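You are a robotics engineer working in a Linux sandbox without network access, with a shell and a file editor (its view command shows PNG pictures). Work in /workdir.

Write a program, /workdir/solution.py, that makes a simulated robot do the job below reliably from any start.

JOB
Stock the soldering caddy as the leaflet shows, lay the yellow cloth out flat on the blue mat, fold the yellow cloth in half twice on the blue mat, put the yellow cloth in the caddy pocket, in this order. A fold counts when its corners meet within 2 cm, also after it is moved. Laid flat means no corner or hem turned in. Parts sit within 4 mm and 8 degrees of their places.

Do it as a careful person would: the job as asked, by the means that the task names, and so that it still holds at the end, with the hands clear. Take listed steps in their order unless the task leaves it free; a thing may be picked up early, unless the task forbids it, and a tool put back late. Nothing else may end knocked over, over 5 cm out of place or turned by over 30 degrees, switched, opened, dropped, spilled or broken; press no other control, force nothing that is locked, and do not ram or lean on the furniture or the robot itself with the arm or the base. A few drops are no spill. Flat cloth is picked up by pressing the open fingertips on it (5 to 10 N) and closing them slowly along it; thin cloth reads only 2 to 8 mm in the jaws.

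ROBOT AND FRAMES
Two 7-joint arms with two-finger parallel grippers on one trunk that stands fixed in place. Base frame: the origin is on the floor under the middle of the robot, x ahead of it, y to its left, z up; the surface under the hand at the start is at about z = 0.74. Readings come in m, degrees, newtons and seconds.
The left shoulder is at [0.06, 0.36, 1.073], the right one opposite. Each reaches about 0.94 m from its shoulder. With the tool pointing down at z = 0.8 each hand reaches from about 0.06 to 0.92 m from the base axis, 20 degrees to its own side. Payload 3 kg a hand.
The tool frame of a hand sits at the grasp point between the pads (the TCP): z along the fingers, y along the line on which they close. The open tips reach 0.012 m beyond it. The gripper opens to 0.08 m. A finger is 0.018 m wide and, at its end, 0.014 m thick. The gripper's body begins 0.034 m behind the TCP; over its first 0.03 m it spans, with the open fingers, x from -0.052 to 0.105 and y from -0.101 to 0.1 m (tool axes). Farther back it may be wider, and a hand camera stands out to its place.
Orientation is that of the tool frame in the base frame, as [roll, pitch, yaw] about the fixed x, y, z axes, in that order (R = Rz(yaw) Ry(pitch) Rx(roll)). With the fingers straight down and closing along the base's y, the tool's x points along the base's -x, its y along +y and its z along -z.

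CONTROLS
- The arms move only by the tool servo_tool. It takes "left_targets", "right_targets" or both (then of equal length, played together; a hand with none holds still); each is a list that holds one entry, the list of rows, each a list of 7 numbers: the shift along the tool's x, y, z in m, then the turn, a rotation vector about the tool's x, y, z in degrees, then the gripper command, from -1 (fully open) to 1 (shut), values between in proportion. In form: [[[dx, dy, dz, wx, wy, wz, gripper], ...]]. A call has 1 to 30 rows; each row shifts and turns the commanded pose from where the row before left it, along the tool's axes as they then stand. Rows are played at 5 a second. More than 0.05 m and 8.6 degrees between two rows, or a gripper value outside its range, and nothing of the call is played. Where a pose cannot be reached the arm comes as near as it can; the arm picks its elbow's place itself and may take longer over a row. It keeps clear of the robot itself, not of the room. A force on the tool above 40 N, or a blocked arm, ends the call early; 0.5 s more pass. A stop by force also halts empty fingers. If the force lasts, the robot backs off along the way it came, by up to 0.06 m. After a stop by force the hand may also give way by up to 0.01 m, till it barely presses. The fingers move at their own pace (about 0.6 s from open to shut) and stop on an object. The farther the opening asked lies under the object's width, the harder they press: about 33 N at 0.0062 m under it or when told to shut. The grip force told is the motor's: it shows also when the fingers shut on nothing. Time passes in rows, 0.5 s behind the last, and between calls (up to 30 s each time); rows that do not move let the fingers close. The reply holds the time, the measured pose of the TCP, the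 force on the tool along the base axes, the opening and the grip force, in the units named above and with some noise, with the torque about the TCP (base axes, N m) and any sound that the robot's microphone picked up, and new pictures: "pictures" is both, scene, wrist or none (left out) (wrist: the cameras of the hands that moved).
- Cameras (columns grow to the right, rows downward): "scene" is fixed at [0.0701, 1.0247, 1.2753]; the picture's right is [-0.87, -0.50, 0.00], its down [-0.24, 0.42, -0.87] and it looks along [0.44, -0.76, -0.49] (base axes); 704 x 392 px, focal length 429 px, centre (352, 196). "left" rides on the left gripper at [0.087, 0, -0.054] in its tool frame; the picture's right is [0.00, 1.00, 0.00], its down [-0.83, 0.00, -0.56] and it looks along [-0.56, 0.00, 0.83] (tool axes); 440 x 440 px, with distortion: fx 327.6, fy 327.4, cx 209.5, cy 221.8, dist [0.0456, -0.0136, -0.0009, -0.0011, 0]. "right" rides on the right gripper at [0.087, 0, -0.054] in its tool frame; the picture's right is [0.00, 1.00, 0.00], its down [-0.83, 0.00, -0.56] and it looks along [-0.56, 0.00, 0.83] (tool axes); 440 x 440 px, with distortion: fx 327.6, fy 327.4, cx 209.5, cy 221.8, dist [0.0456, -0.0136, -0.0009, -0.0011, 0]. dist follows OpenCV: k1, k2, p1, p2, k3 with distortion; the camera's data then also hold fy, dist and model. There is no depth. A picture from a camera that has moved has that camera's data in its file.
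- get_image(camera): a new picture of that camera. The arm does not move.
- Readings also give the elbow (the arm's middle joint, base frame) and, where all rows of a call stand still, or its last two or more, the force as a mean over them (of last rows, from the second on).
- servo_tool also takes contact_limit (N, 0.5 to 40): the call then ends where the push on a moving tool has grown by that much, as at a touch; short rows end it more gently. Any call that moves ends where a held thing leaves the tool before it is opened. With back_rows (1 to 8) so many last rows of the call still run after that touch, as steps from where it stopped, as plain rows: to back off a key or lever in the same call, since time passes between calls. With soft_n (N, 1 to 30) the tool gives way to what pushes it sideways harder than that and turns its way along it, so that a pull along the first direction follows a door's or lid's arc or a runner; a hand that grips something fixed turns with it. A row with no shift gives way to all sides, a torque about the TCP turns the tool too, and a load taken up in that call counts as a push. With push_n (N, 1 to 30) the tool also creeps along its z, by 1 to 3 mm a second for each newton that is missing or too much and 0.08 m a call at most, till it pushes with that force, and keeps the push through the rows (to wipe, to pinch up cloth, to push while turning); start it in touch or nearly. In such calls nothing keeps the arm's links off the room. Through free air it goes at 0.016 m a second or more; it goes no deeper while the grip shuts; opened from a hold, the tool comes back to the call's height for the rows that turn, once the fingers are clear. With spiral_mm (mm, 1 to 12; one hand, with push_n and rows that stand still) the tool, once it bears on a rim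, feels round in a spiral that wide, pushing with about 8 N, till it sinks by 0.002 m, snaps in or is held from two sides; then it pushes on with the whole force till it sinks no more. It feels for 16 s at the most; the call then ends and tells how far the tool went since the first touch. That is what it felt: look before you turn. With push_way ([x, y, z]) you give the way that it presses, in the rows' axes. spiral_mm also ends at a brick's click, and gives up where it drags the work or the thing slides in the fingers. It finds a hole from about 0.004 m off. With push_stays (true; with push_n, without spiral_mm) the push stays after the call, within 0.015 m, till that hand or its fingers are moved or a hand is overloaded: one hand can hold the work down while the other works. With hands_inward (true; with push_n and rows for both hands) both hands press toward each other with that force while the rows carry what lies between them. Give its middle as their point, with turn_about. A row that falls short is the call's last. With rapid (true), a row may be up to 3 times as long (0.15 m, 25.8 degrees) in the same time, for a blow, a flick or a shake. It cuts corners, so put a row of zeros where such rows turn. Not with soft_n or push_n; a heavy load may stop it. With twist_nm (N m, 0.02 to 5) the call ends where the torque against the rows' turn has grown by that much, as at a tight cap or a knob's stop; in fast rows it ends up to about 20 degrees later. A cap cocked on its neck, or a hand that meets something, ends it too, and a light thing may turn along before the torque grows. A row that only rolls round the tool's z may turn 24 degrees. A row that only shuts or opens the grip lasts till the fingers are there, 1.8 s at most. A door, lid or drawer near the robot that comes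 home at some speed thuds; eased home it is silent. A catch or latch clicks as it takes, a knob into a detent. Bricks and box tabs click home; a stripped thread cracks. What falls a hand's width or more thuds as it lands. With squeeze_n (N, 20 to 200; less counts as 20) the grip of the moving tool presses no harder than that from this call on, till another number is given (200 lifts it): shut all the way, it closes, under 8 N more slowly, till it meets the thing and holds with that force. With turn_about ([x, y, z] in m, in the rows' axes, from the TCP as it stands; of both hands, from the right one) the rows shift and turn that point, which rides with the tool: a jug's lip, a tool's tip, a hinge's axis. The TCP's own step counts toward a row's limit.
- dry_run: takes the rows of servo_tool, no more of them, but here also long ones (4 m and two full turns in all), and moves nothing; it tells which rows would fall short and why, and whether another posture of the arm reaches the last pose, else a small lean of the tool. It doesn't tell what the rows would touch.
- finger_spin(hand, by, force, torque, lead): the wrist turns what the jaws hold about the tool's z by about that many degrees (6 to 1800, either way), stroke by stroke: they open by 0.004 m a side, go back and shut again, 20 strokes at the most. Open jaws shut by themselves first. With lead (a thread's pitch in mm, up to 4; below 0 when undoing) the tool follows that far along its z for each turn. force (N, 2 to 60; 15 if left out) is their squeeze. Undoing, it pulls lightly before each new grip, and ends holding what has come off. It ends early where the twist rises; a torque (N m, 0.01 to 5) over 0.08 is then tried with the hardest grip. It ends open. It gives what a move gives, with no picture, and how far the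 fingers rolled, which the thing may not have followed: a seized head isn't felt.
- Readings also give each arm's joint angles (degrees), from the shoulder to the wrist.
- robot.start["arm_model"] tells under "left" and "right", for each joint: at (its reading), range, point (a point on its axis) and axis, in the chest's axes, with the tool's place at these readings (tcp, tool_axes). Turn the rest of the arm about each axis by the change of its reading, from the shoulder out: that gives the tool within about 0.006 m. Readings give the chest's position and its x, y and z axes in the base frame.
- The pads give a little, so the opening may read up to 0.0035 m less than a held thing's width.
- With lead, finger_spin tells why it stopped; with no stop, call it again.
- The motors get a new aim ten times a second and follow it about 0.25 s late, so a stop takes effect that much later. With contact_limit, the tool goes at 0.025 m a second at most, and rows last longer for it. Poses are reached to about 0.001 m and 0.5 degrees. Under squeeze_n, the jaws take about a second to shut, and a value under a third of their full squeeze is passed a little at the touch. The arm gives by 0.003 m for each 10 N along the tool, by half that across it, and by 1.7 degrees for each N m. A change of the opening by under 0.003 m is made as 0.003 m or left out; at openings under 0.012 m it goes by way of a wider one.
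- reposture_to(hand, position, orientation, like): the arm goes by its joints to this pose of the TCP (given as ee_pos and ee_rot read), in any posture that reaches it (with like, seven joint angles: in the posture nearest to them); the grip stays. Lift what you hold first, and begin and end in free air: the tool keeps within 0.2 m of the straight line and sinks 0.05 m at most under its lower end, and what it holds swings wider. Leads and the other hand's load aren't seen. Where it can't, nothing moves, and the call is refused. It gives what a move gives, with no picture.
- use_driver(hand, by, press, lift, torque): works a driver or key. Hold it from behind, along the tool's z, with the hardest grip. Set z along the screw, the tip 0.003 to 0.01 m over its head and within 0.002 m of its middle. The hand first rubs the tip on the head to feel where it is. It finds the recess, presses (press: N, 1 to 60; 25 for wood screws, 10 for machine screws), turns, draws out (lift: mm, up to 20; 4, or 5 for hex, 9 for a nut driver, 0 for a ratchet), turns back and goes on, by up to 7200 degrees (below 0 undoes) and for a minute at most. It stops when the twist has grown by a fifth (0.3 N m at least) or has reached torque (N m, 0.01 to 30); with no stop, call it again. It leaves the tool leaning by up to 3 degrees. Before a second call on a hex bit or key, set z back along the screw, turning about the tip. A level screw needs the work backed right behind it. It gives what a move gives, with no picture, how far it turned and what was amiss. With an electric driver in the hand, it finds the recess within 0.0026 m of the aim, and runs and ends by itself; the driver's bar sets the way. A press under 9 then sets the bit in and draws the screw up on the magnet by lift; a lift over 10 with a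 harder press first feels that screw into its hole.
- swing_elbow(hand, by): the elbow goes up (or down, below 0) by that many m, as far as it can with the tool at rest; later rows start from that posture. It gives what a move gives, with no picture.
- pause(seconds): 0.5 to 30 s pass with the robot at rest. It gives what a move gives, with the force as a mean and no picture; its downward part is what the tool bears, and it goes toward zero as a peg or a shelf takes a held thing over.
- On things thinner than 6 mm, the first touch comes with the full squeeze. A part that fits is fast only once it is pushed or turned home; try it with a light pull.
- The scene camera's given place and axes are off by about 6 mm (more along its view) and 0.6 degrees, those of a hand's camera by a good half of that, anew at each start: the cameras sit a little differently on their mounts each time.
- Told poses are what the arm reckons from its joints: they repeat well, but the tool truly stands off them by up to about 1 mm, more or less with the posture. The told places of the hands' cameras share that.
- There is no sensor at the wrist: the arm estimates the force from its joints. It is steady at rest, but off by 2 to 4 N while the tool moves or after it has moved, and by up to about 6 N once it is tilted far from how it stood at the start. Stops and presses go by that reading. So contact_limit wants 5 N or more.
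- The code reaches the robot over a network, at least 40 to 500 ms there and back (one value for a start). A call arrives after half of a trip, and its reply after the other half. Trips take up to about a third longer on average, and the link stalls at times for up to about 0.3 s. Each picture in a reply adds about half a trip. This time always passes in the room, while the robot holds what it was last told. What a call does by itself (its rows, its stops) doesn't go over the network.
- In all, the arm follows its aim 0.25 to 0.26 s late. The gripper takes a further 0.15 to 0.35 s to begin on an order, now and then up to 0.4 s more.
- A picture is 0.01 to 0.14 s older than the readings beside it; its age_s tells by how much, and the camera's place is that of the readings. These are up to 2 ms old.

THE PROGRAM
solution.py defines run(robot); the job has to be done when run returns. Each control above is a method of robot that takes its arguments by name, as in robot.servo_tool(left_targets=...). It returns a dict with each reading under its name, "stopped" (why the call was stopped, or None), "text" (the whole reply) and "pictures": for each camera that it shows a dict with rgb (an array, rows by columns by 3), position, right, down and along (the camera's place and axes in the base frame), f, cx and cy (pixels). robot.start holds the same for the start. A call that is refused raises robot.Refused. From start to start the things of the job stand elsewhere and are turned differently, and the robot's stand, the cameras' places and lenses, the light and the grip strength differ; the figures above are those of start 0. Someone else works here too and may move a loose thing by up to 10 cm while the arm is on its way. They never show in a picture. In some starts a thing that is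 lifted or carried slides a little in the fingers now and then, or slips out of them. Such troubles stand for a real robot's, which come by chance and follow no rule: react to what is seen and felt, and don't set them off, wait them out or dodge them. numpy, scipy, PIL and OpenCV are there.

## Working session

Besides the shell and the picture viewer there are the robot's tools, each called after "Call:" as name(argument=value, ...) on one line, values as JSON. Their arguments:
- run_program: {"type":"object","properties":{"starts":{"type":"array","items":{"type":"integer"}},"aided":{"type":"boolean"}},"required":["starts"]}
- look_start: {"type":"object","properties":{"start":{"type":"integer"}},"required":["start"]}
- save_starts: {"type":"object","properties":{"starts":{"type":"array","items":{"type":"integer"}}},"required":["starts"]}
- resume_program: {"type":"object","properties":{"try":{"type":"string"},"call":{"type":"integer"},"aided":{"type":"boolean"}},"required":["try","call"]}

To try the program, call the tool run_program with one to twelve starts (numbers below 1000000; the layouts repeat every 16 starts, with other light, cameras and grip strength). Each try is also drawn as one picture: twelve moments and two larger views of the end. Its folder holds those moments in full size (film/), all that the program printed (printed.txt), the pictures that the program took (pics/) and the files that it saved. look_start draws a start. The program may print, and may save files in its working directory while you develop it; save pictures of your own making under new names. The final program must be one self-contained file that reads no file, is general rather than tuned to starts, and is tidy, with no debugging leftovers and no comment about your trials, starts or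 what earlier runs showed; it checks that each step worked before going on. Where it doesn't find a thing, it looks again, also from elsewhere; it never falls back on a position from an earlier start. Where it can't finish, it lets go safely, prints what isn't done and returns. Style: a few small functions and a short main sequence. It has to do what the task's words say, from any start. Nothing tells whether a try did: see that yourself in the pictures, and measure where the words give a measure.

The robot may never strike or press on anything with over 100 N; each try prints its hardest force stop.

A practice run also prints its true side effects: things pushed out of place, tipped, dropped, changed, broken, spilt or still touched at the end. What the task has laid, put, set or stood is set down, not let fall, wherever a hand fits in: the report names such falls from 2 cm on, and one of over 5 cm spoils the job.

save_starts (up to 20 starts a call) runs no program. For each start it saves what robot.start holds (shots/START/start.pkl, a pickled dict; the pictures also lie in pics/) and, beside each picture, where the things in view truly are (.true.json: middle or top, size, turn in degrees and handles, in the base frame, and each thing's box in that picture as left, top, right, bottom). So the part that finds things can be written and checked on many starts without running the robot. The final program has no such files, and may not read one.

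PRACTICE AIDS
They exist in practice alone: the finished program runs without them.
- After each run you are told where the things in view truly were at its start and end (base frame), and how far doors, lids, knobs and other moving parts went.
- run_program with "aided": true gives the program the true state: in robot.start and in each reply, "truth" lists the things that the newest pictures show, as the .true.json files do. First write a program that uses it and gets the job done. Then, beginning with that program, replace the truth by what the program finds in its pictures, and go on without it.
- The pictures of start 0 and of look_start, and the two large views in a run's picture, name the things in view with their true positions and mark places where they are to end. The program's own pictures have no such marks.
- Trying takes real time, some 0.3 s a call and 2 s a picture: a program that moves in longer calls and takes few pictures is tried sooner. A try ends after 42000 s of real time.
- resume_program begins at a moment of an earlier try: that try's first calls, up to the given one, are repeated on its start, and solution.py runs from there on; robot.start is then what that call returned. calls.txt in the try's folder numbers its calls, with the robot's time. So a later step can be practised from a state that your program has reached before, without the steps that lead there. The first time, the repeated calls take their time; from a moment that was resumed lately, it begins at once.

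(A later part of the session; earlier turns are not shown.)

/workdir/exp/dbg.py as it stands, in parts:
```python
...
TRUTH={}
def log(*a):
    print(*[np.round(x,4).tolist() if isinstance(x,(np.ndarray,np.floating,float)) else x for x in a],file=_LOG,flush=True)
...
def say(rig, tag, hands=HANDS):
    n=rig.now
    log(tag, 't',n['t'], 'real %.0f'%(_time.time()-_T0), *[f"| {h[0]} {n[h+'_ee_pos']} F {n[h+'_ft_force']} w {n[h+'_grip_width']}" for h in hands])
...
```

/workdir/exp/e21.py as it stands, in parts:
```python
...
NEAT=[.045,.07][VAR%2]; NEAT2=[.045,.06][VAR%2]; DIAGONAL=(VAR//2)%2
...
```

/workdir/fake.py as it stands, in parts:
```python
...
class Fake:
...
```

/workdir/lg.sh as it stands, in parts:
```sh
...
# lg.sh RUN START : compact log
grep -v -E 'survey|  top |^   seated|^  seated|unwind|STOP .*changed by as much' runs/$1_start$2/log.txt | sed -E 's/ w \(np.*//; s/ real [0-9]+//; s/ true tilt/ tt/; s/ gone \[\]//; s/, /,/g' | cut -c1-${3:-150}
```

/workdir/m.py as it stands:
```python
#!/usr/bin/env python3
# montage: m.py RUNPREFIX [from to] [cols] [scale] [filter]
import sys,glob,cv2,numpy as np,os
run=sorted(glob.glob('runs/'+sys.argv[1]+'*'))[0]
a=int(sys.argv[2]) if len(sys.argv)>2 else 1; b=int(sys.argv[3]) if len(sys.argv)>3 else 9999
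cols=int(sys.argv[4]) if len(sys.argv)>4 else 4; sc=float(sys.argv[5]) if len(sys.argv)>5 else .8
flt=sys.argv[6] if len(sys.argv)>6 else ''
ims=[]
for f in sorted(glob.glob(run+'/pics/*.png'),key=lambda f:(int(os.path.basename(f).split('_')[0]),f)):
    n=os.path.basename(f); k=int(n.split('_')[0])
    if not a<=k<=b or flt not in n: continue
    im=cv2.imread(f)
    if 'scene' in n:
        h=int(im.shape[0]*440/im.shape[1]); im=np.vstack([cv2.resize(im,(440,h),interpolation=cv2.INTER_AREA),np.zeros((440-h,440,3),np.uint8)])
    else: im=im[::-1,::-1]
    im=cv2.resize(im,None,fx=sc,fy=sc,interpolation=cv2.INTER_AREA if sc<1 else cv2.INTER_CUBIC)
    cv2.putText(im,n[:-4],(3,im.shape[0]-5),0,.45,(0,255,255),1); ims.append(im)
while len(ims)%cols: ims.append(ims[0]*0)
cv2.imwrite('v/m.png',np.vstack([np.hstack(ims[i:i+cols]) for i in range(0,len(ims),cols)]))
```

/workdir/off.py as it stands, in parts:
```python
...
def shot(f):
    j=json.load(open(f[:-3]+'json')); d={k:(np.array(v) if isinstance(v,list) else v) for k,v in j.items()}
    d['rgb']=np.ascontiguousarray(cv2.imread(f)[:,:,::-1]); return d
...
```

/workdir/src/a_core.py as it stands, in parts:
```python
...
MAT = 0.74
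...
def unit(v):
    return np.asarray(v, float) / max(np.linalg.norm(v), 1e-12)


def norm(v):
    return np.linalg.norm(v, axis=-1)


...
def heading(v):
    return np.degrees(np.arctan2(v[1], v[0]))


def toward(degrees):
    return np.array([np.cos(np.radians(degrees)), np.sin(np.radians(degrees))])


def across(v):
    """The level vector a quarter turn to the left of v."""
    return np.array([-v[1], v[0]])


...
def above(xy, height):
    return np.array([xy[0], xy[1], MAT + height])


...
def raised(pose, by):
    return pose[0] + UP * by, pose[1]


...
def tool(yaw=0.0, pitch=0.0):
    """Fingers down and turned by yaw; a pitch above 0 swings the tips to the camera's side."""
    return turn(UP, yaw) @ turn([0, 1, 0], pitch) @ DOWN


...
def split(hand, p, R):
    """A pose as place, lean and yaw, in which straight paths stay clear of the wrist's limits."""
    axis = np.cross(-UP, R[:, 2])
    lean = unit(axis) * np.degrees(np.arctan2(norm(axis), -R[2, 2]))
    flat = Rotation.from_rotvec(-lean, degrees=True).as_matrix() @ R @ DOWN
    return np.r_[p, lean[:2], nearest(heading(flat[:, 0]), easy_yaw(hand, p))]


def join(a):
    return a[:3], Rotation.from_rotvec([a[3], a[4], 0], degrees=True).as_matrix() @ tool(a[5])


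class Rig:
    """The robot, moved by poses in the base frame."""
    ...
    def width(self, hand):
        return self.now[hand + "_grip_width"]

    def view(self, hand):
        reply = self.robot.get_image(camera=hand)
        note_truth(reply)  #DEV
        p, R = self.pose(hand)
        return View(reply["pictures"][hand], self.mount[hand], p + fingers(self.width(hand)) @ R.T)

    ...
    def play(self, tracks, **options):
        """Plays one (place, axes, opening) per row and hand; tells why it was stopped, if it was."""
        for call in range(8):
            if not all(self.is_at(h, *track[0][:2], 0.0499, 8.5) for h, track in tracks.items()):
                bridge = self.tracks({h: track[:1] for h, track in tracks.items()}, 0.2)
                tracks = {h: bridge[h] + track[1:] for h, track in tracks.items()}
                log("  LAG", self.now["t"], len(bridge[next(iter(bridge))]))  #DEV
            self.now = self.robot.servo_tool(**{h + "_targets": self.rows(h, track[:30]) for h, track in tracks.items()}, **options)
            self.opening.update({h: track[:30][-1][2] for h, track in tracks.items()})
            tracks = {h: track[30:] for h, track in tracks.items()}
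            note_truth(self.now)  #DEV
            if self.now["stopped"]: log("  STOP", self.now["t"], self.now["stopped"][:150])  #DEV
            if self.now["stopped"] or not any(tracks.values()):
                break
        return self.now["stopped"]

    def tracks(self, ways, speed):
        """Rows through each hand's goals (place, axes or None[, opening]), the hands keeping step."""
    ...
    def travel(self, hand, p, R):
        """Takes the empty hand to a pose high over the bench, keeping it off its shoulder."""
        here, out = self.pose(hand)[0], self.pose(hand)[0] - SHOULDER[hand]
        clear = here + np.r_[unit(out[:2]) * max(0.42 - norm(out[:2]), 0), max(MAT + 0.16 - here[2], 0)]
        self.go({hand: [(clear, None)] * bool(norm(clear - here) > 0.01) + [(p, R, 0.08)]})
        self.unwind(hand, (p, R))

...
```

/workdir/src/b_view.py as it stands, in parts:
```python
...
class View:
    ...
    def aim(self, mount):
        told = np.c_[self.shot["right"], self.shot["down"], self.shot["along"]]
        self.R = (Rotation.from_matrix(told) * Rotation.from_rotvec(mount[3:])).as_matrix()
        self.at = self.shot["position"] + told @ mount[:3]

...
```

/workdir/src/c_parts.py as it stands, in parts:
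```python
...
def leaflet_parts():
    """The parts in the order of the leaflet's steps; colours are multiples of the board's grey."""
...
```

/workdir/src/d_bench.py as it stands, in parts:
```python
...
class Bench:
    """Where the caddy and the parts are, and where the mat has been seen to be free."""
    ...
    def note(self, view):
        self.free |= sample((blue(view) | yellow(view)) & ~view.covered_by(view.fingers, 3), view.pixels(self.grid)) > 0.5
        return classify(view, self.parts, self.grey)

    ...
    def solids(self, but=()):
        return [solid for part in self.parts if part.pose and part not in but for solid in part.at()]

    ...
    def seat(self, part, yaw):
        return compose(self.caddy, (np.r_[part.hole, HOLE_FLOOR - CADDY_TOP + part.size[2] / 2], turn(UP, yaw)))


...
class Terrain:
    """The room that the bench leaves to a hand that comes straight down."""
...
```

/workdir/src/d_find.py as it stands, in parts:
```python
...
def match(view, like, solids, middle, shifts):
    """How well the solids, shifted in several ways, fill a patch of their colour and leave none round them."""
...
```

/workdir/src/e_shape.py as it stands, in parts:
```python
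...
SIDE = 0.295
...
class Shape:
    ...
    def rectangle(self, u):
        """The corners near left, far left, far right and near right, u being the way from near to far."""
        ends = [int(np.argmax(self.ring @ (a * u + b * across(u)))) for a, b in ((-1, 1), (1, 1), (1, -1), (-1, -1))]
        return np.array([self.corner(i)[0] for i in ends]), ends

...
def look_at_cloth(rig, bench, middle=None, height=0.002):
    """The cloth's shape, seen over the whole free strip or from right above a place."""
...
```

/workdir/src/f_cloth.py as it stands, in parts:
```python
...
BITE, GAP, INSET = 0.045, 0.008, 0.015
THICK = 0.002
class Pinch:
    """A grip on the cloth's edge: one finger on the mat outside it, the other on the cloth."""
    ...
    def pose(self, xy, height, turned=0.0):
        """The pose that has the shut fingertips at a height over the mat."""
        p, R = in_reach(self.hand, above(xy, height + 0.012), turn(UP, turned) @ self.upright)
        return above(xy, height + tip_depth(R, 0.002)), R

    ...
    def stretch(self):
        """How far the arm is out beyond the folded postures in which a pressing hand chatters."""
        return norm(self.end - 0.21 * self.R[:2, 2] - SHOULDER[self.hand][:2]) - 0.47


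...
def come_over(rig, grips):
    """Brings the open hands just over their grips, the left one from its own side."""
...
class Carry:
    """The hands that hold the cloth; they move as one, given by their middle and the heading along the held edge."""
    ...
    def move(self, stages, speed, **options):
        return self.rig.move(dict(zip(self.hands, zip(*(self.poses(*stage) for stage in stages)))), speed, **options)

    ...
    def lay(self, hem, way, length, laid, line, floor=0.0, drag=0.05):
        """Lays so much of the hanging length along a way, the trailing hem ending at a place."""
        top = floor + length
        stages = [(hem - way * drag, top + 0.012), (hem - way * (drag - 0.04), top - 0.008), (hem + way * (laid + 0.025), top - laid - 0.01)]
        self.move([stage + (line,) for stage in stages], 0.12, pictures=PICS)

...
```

```bash
cd /workdir && ./m.py 028_start491 110 216 7 .62
```

```text
(no output)
```

View /workdir/v/m.png

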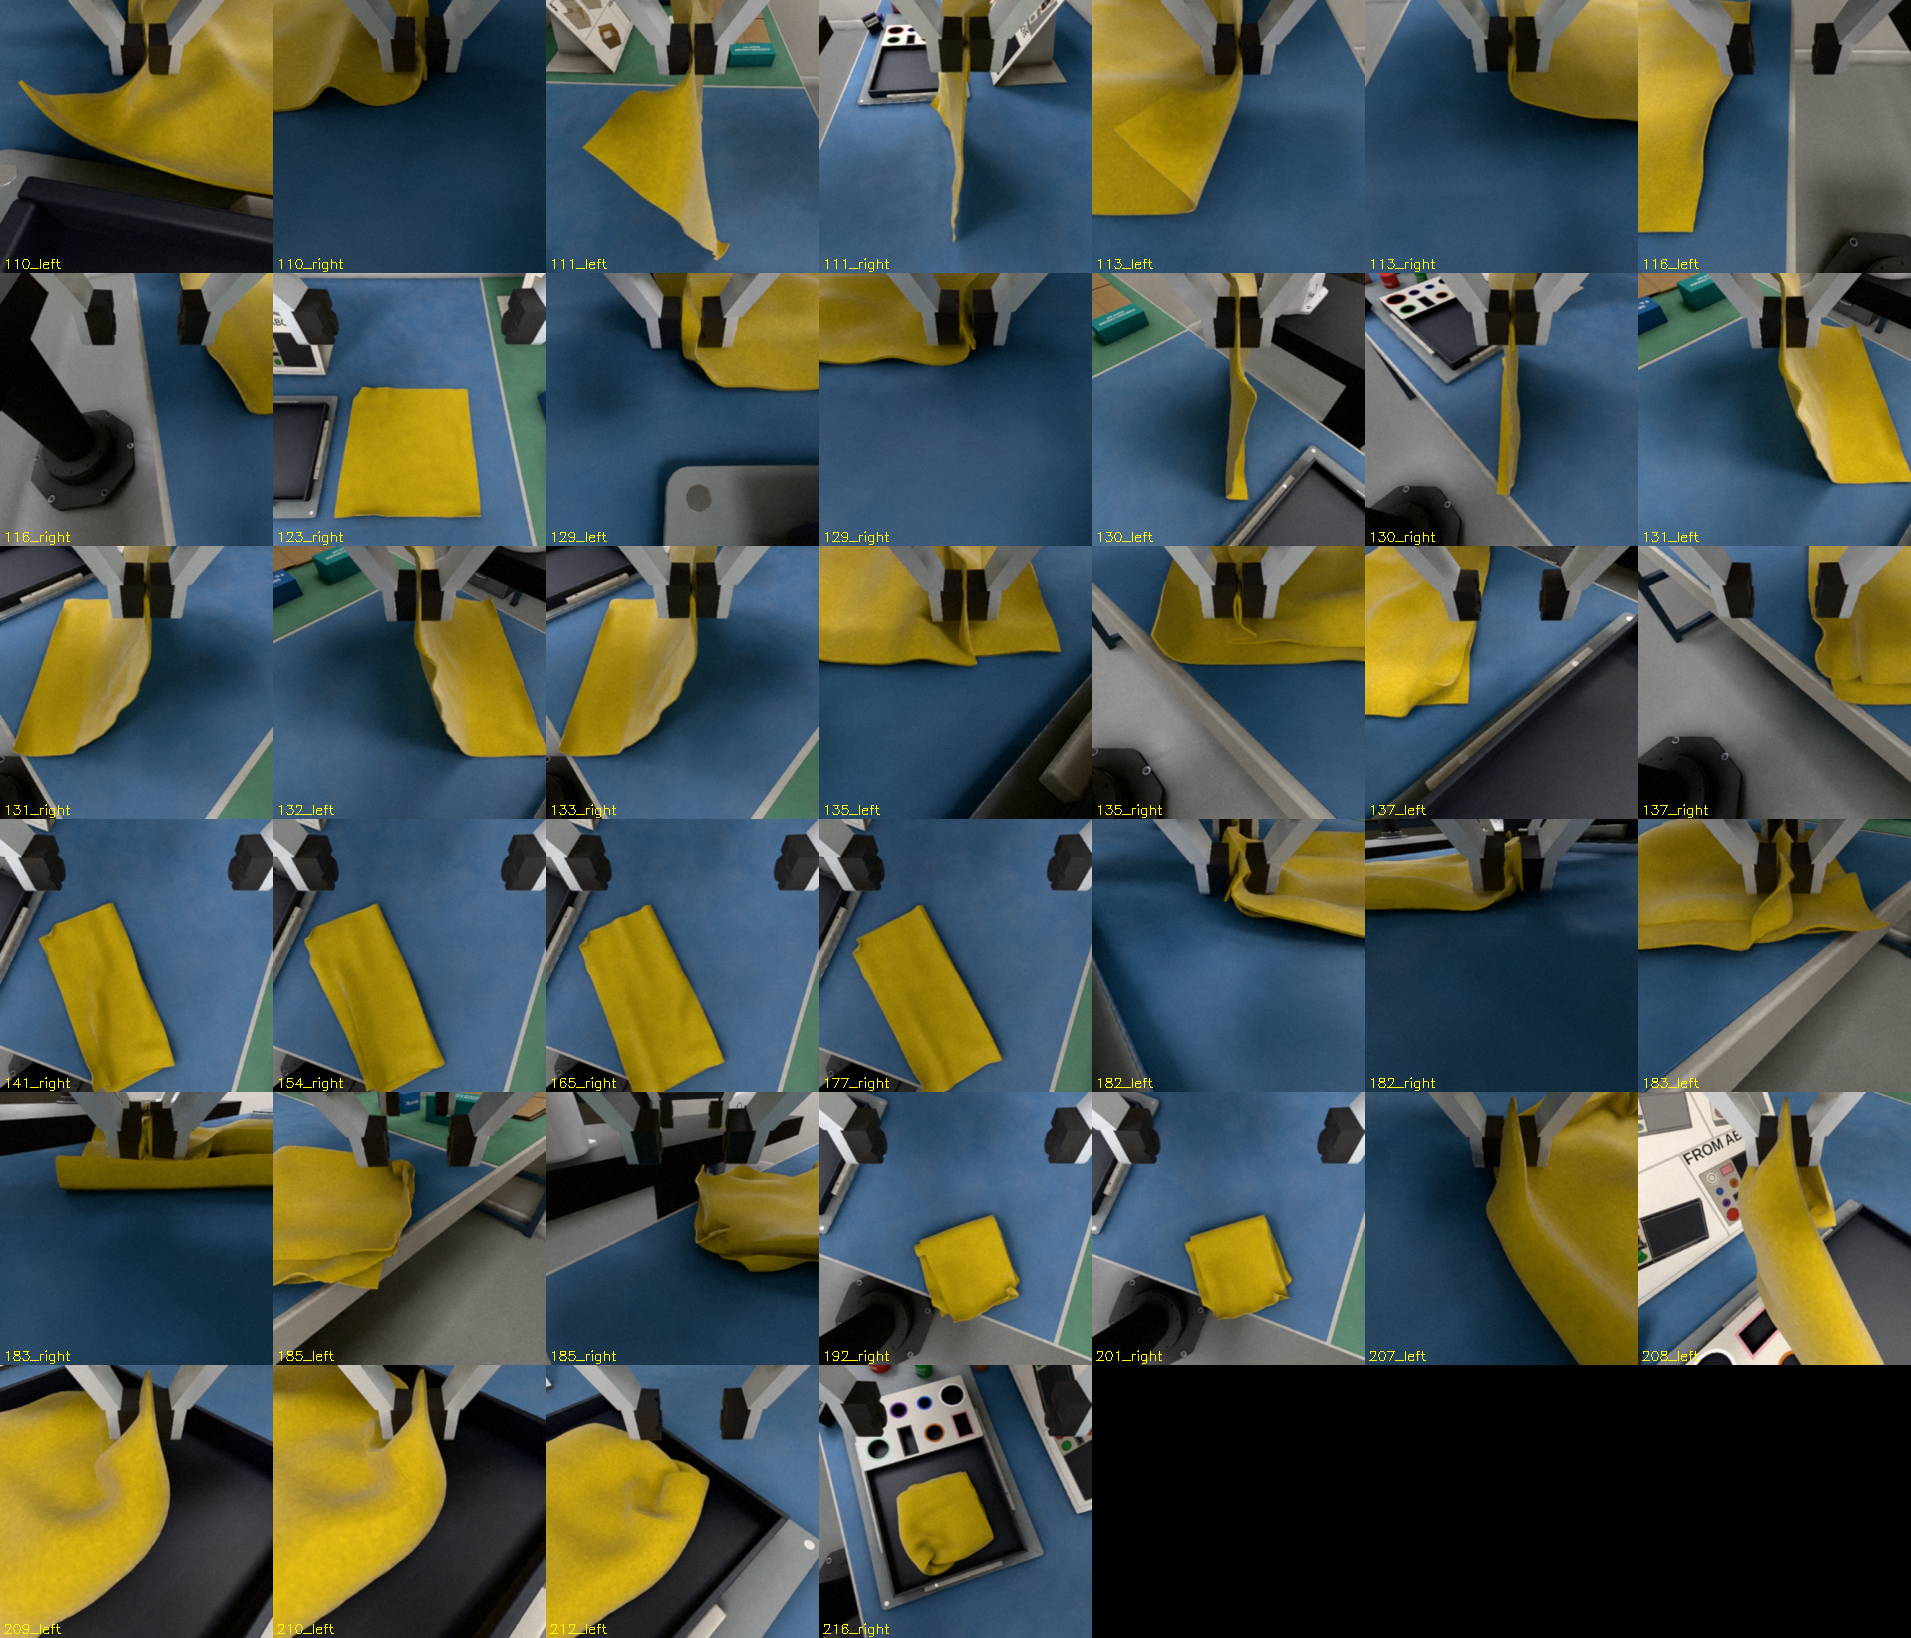

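```bash
cd /workdir && python3 - <<'E'
import glob,re,ast,numpy as np
rows=[];mx=[]
for f in glob.glob('runs/0[12]*/log.txt'):
    for l in open(f):
        m=re.match(r'\s*\S+.*?(\[\[.*?\]\]) open (\S+) top (\S+)',l)
        if not m: continue
        try: c=np.array(ast.literal_eval(m[1]))
        except: continue
        if c.shape!=(4,3): continue
        d=np.linalg.norm(c-np.roll(c,1,0),axis=1); mx+=list(d)
        if float(m[2])>.95:
            for i in range(4):
                z=(c[i,2]-.741)*1000
                s=[(0.296-np.linalg.norm((c[i]-c[j])[:2]))*1000 for j in ((i+1)%4,(i-1)%4) if c[j,2]<.7425]
                if z>8 and s: rows.append((round(z),round(max(s))))
print(np.sort(mx)[::-1][:40].round(3))
print(sorted(set(rows)))
E
ls -d runs/016* runs/017*; for r in runs/016* runs/017*; do echo $r; grep -i -E "gaps|fold|pinched|hang" $r/log.txt | sed -E 's/ real [0-9]+//; s/ F \[[^]]*\]//g; s/, /,/g; s/\| ([lr]) \[[^]]*\]/\1/g' | cut -c1-150 | tail -5; done 2>/dev/null | head -60
```

```text
[0.298 0.297 0.296 0.296 0.296 0.296 0.295 0.295 0.295 0.295 0.295 0.295
 0.295 0.295 0.294 0.294 0.294 0.294 0.294 0.294 0.294 0.294 0.294 0.294
 0.294 0.293 0.293 0.293 0.293 0.293 0.293 0.293 0.293 0.293 0.293 0.293
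 0.293 0.293 0.292 0.292]
[(8, 12), (9, 2), (9, 4), (9, 26), (10, 4), (10, 10), (11, 4), (11, 5), (11, 6), (11, 18), (11, 28), (12, 8), (12, 17), (13, 8), (13, 9), (13, 10), (13, 13), (13, 17), (14, 20), (14, 34), (15, 16), (16, 17), (16, 22), (16, 37), (17, 6), (17, 10), (17, 17), (17, 22), (19, 8), (19, 10), (19, 14), (20, 24), (21, 19), (22, 11)]
runs/016_start49
runs/017_start49
runs/016_start49
once gaps [0.02,0.199,0.202,0.223,0.225,0.244]
twice gaps [0.011,0.023,0.03,0.038,0.052,0.059]
runs/017_start49
```

```bash
cd /workdir && python3 - <<'E'
import re
s=open('src/a_core.py').read()
s=s.replace("tracks = {h: bridge[h] + track[1:] for h, track in tracks.items()}","tracks = {h: [*bridge[h], *track[1:]] for h, track in tracks.items()}")
open('src/a_core.py','w').write(s)
import glob,ast
T={}
for r in glob.glob('runs/028*'):
    t=open(r+'/log.txt').read(); m=re.search(r'^caddy (\[.*?\]) (\S+) (\[.*\])',t,re.M); n=re.search(r'right mount (\[.*?\])',t)
    T[int(r.split('start')[1])]=(ast.literal_eval(m[1]),ast.literal_eval(m[3]),ast.literal_eval(n[1]))
open('exp/res.py','w').write('SETUP='+repr(T)+'''
PICS='wrist'; TRIES=10; NEAT=NEAT2=.045; DIAGONAL=0
def true(): return np.array(TRUTH['yellow cloth']['own_corners'])
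def gaps(tag):
    c=true(); t=TRUTH['yellow cloth']; log(tag,'gaps',(np.sort([norm(c[i]-c[j]) for i in range(4) for j in range(i)])*1000).round().astype(int),'xy',(c[:,:2]*1000).round().astype(int),'z',((c[:,2]-MAT)*1000).round().astype(int),'top',round((t['top_z']-MAT)*1000),'open',t['lies_open'])
def resume(robot):
    rig=Rig(robot); v=rig.view('right'); b=np.array(TRUTH['yellow cloth']['centre'])
    key=START if START in SETUP else min(SETUP,key=lambda s:abs(s-MINE))
    c,rig.mount['left'],rig.mount['right']=map(np.array,SETUP[key]); bench=Bench((c,np.eye(3)),leaflet_parts(),[v]); bench.grey=np.array([90.,90,90])
    for p in bench.parts: p.pose=bench.seat(p,90)
    v.aim(rig.mount['right']); bench.note(v); bench.free=ndimage.minimum_filter1d(bench.free,25)
    log('resumed',START,key,_os.getcwd(),rig.now['t']); gaps('START')
    return rig,bench,Terrain(bench,bench.solids())
def square(u):
    c=true()[:,:2]; m=c.mean(0); order=[int(np.argmax((c-m)@(a*u+b*across(u)))) for a,b in ((-1,1),(1,1),(1,-1),(-1,-1))]; c=c[order]
    return c,unit(c[1]+c[2]-c[0]-c[3]),order
MINE=491
''')
E
cat > exp/r1.py <<'E'
WIDE=.052
def ridge(hand,point,normal,to_partner,layers=1,wide=WIDE):
    g=Pinch(hand,point,normal,to_partner,layers,wide-GAP); g.R=g.upright; g.start=g.end=point; return g
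def pinch_ridge(rig,grips):
    hands=[g.hand for g in grips]; floor=THICK*grips[0].layers*2
    come_over(rig,grips)
    rig.play({h:[(*rig.pose(h),rig.opening[h])]*7 for h in hands},push_n=7,squeeze_n=200); say(rig,'pressed',hands); log('  torque',[rig.now[h+'_ft_torque'] for h in hands])
    for lo in (grips[0].bite-.012,.006+floor):
      for attempt in range(3):
        wide=min(grips[0].bite+GAP,max(rig.width(h) for h in hands)); op=np.r_[wide,np.arange(wide-.004,lo+.001,-.004),lo,lo]
        stop=rig.play({h:[(*rig.pose(h),o) for o in op] for h in hands},push_n=7,pictures=PICS); gaps('closing')
        if not stop or max(rig.width(h) for h in hands)<lo+.008: break
    rig.play({h:[(*raised(rig.pose(h),.001),0)]*4 for h in hands},pictures=PICS); say(rig,'ridge',hands); gaps('ridge')
def drape(rig,grips,hem,way,length,line):
    carry=Carry(rig,grips); m=carry.start
    carry.move([(m,.04,carry.line),(m,length*.7,carry.line),(m,length+.02,carry.line),(hem-way*.04,length+.02,line)]+[(hem-way*.04,length+.02,line)]*3,.12,pictures=PICS); gaps('hanging')
    carry.lay(hem,way,length,length-.04,line,0,.04); gaps('laid')
    carry.move([(hem+way*(length+.012),.004*grips[0].layers+.004,line)],.08,pictures=PICS); gaps('down')
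    P={h:rig.pose(h) for h in carry.hands}
    rig.play({h:[(p+np.r_[way*s,z],R,o) for s,z,o in ((.005,0,.02),(.012,0,.04),(.02,0,.05),(.02,0,.05),(.02,.02,.05),(.02,.05,.05))] for h,(p,R) in P.items()},pictures=PICS); gaps('released')
def run(robot):
    rig,bench,terrain=resume(robot)
    c,u,order=square(toward(0)); v=across(u); L,R=(c[0]+c[1])/2-v*.02,(c[2]+c[3])/2+v*.02
    grips=[ridge('left',L,u,R-L),ridge('right',R,u,L-R)]; log([g.stretch() for g in grips],order)
    pinch_ridge(rig,grips)
    mid=c.mean(0); drape(rig,grips,mid-u*.06,u,SIDE/2-WIDE/2,heading(v))
    shape=look_at_cloth(rig,bench,mid,.006); gaps('ONCE')
    Q=shape.rectangle(u)[0]; log(Q); a=unit(Q[1]-Q[2]); p=Q[1:3].mean(0)+across(a)*.02
    g=ridge('right',p,a,across(a),2,.06); g=Pinch('right',p,a,across(a),2,.06-GAP); g.R=g.upright; g.start=g.end=p; log(g.stretch(),g.yaw)
    rig.travel('left',above(bench.corner+[.18,.42],.28),tool(-60))
    pinch_ridge(rig,[g]); drape(rig,[g],p+a*.06,-a,SIDE/2-.03,Carry(rig,[g]).line)
    shape=look_at_cloth(rig,bench,mid,.008); gaps('TWICE'); say(rig,'END')
E
cat > b.sh <<'E'
#!/bin/bash
./build.sh src/a_core.py src/b_view.py exp/dbg.py src/c_parts.py src/d_find.py src/d_bench.py src/d_stock.py src/e_shape.py src/f_cloth.py "$@"
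E
chmod +x b.sh; ./b.sh exp/res.py exp/r1.py; grep get_image runs/028_start483/calls.txt | sed -n '9,17p'
cat > t_res.py <<'E'
# smoke test of a resume experiment
from fake import *
s=491; r=Fake(s,[]); f='runs/028_start491/pics/123_right.png'
r.get_image=lambda camera:{'pictures':{camera:shot(f)}}
del r.start['truth']; r.n.pop('truth')
S.TRUTH['yellow cloth']={'own_corners':[[.38,-.08,.741],[.67,-.08,.741],[.67,-.37,.741],[.38,-.37,.741]],'lies_open':1,'top_z':.75,'centre':[.5,-.2,.74]}
S.run(r); print(r.calls,r.n['t']); print('\n'.join(l[:150] for l in open('/tmp/off/log.txt').read().split('\n') if 'gaps' not in l and 'close' not in l)[-1500:])
E
python3 t_res.py
```

```text
1618 solution.py
23 49.7 s get_image
25 52.5 s get_image
33 67.2 s get_image
37 70.9 s get_image
48 99.5 s get_image
62 139.8 s get_image
76 181.9 s get_image
90 221.0 s get_image
98 244.2 s get_image
28 67.0
resumed 0 491 /workdir 0.0
[np.float64(0.18408332802480143), np.float64(-0.004892485547696168)] [0, 1, 2, 3]
pressed t 10.8 real 1 | l [0.525, -0.1, 0.762] F [0.0, 0.0, 0.0] w 0.05199999999999999 | r [0.525, -0.35, 0.762] F [0.0, 0.0, 0.0] w 0.051999999999999
  torque [[0.0, 0.0, 0.0], [0.0, 0.0, 0.0]]
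ridge t 16.7 real 1 | l [0.525, -0.1, 0.763] F [0.0, 0.0, 0.0] w 0.002 | r [0.525, -0.35, 0.763] F [0.0, 0.0, 0.0] w 0.002
[[0.3986, -0.0658], [0.6952, -0.085], [0.6906, -0.3601], [0.4046, -0.3544]]
0.1582 179.0382
pressed t 43.8 real 1 | r [0.6729, -0.2222, 0.764] F [0.0, 0.0, 0.0] w 0.06
  torque [[0.0, 0.0, 0.0]]
ridge t 49.9 real 1 | r [0.6729, -0.2222, 0.765] F [0.0, 0.0, 0.0] w 0.002
END t 67.0 real 1 | l [0.5298, 0.3904, 1.02] F [0.0, 0.0, 0.0] w 0.08 | r [0.5734, -0.2074, 1.0215] F [0.0, 0.0, 0.0] w 0.08
numpy/lib/_nanfunctions_impl.py:1216: RuntimeWarning: All-NaN slice encountered
  return fnb._ureduce(a, func=_nanmedian, keepdims=keepdims,
```

```bash
cd /workdir && sed -i "s/g=ridge('right',p,a,across(a),2,.06); g=Pinch('right',p,a,across(a),2,.06-GAP); g.R=g.upright; g.start=g.end=p; log/g=ridge('right',p,a,-across(a),2,.06); log/" exp/r1.py && ./b.sh exp/res.py exp/r1.py && python3 t_res.py 2>/dev/null | head -3
```

```text
1618 solution.py
28 59.4
resumed 0 491 /workdir 0.0
[np.float64(0.18408332802480143), np.float64(-0.004892485547696168)] [0, 1, 2, 3]
```

Call:
resume_program(try="028_start491", call=96, aided=true)

```text
start 491: the program ran to its end; ended at 307 s after 32 calls; force stops 1, the hardest at 51 N; side effects: none; picture: runs/029_start491/film.png
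truly, at the start (base frame, m): cleaner bottle middle [0.631, 0.436, 0.796], turned -90.0 degrees; flux bottle middle [0.69, 0.359, 0.78], turned -88.0 degrees; solder paste jar middle [0.58, 0.371, 0.772], turned -48.0 degrees; solder tube middle [0.55, 0.483, 0.779], turned 134.0 degrees; tip tinner pot middle [0.501, 0.413, 0.767], turned -70.0 degrees; solder mask bottle middle [0.351, 0.442, 0.752], turned -89.0 degrees; swab box middle [0.447, 0.486, 0.778], turned -11.0 degrees; braid box middle [0.38, 0.337, 0.772], turned 28.0 degrees; yellow cloth middle [0.539, -0.233, 0.762], its own corners [[0.631, -0.21, 0.741], [0.572, -0.283, 0.741], [0.487, -0.229, 0.743], [0.584, -0.168, 0.744]], 20% lying open; blue mat top [0.745, 0.145, 0.74], turned 90.0 degrees; caddy pocket top [0.535, 0.091, 0.754], turned -90.0 degrees; soldering caddy middle [0.535, 0.154, 0.761], turned -90.0 degrees; caddy board middle [0.535, 0.22, 0.75], turned -90.0 degrees; caddy leaflet middle [0.836, 0.225, 0.873], turned -91.0 degrees
truly, at the end (base frame, m): cleaner bottle middle [0.631, 0.436, 0.796], turned -90.0 degrees; flux bottle middle [0.69, 0.359, 0.78], turned -88.0 degrees; solder paste jar middle [0.58, 0.371, 0.772], turned -48.0 degrees; solder tube middle [0.55, 0.483, 0.779], turned 134.0 degrees; tip tinner pot middle [0.501, 0.413, 0.767], turned -70.0 degrees; solder mask bottle middle [0.351, 0.442, 0.752], turned -89.0 degrees; swab box middle [0.447, 0.486, 0.778], turned -11.0 degrees; braid box middle [0.38, 0.337, 0.772], turned 28.0 degrees; yellow cloth middle [0.596, -0.217, 0.755], its own corners [[0.588, -0.214, 0.742], [0.56, -0.142, 0.757], [0.586, -0.137, 0.742], [0.559, -0.184, 0.747]], 23% lying open; caddy pocket top [0.535, 0.091,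 0.754], turned -90.0 degrees; soldering caddy middle [0.535, 0.154, 0.761], turned -90.0 degrees; caddy board middle [0.535, 0.22, 0.75], turned -90.0 degrees; caddy leaflet middle [0.836, 0.225, 0.873], turned -91.0 degrees
  return fnb._ureduce(a, func=_nanmedian, keepdims=keepdims,
```

Call:
resume_program(try="028_start483", call=90, aided=true)

```text
start 483: the program ran to its end; ended at 290 s after 32 calls; force stops 1, the hardest at 84 N; side effects: none; picture: runs/030_start483/film.png
truly, at the start (base frame, m): cleaner bottle middle [0.581, 0.386, 0.796], turned -90.0 degrees; flux bottle middle [0.676, 0.287, 0.754], turned 89.0 degrees; solder paste jar middle [0.514, 0.46, 0.757], turned 4.0 degrees; solder tube middle [0.579, 0.439, 0.779], turned 136.0 degrees; tip tinner pot middle [0.454, 0.431, 0.764], turned -66.0 degrees; solder mask bottle middle [0.436, 0.347, 0.786], turned -58.0 degrees; swab box middle [0.502, 0.327, 0.788], turned 70.0 degrees; braid box middle [0.372, 0.38, 0.776], turned -116.0 degrees; yellow cloth middle [0.447, -0.254, 0.762], its own corners [[0.544, -0.235, 0.741], [0.485, -0.3, 0.741], [0.408, -0.291, 0.741], [0.458, -0.149, 0.76]], 22% lying open; blue mat top [0.695, 0.095, 0.74], turned 90.0 degrees; caddy pocket top [0.485, 0.041, 0.754], turned -90.0 degrees; soldering caddy middle [0.485, 0.104, 0.761], turned -90.0 degrees; caddy board middle [0.485, 0.17, 0.75], turned -90.0 degrees; caddy leaflet middle [0.793, -0.002, 0.873], turned -83.0 degrees
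truly, at the end (base frame, m): cleaner bottle middle [0.581, 0.386, 0.796], turned -90.0 degrees; flux bottle middle [0.676, 0.287, 0.754], turned 89.0 degrees; solder paste jar middle [0.514, 0.46, 0.757], turned 4.0 degrees; solder tube middle [0.579, 0.439, 0.779], turned 136.0 degrees; tip tinner pot middle [0.454, 0.431, 0.764], turned -66.0 degrees; solder mask bottle middle [0.436, 0.347, 0.786], turned -58.0 degrees; swab box middle [0.502, 0.327, 0.788], turned 70.0 degrees; braid box middle [0.372, 0.38, 0.776], turned -116.0 degrees; yellow cloth middle [0.521, -0.26, 0.759], its own corners [[0.485, -0.237, 0.742], [0.462, -0.212, 0.757], [0.518, -0.159, 0.741], [0.5, -0.267, 0.748]], 20% lying open; blue mat top [0.695, 0.095, 0.74], turned 90.0 degrees; caddy pocket top [0.485, 0.041, 0.754], turned -90.0 degrees; soldering caddy middle [0.485, 0.104, 0.761], turned -90.0 degrees; caddy board middle [0.485, 0.17, 0.75], turned -90.0 degrees; caddy leaflet middle [0.793, -0.002, 0.873], turned -83.0 degrees
  return fnb._ureduce(a, func=_nanmedian, keepdims=keepdims,
```

```bash
cd /workdir; ls -d runs/029* runs/030*; for r in runs/029* runs/030*; do stat -c '%y %n' $r/solution.py $r/log.txt; done
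```

```text
runs/029_start491
runs/030_start483
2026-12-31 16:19:23.211608732 +0000 runs/029_start491/solution.py
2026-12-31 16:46:12.072657415 +0000 runs/029_start491/log.txt
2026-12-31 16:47:31.336444247 +0000 runs/030_start483/solution.py
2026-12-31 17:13:47.504583071 +0000 runs/030_start483/log.txt
```

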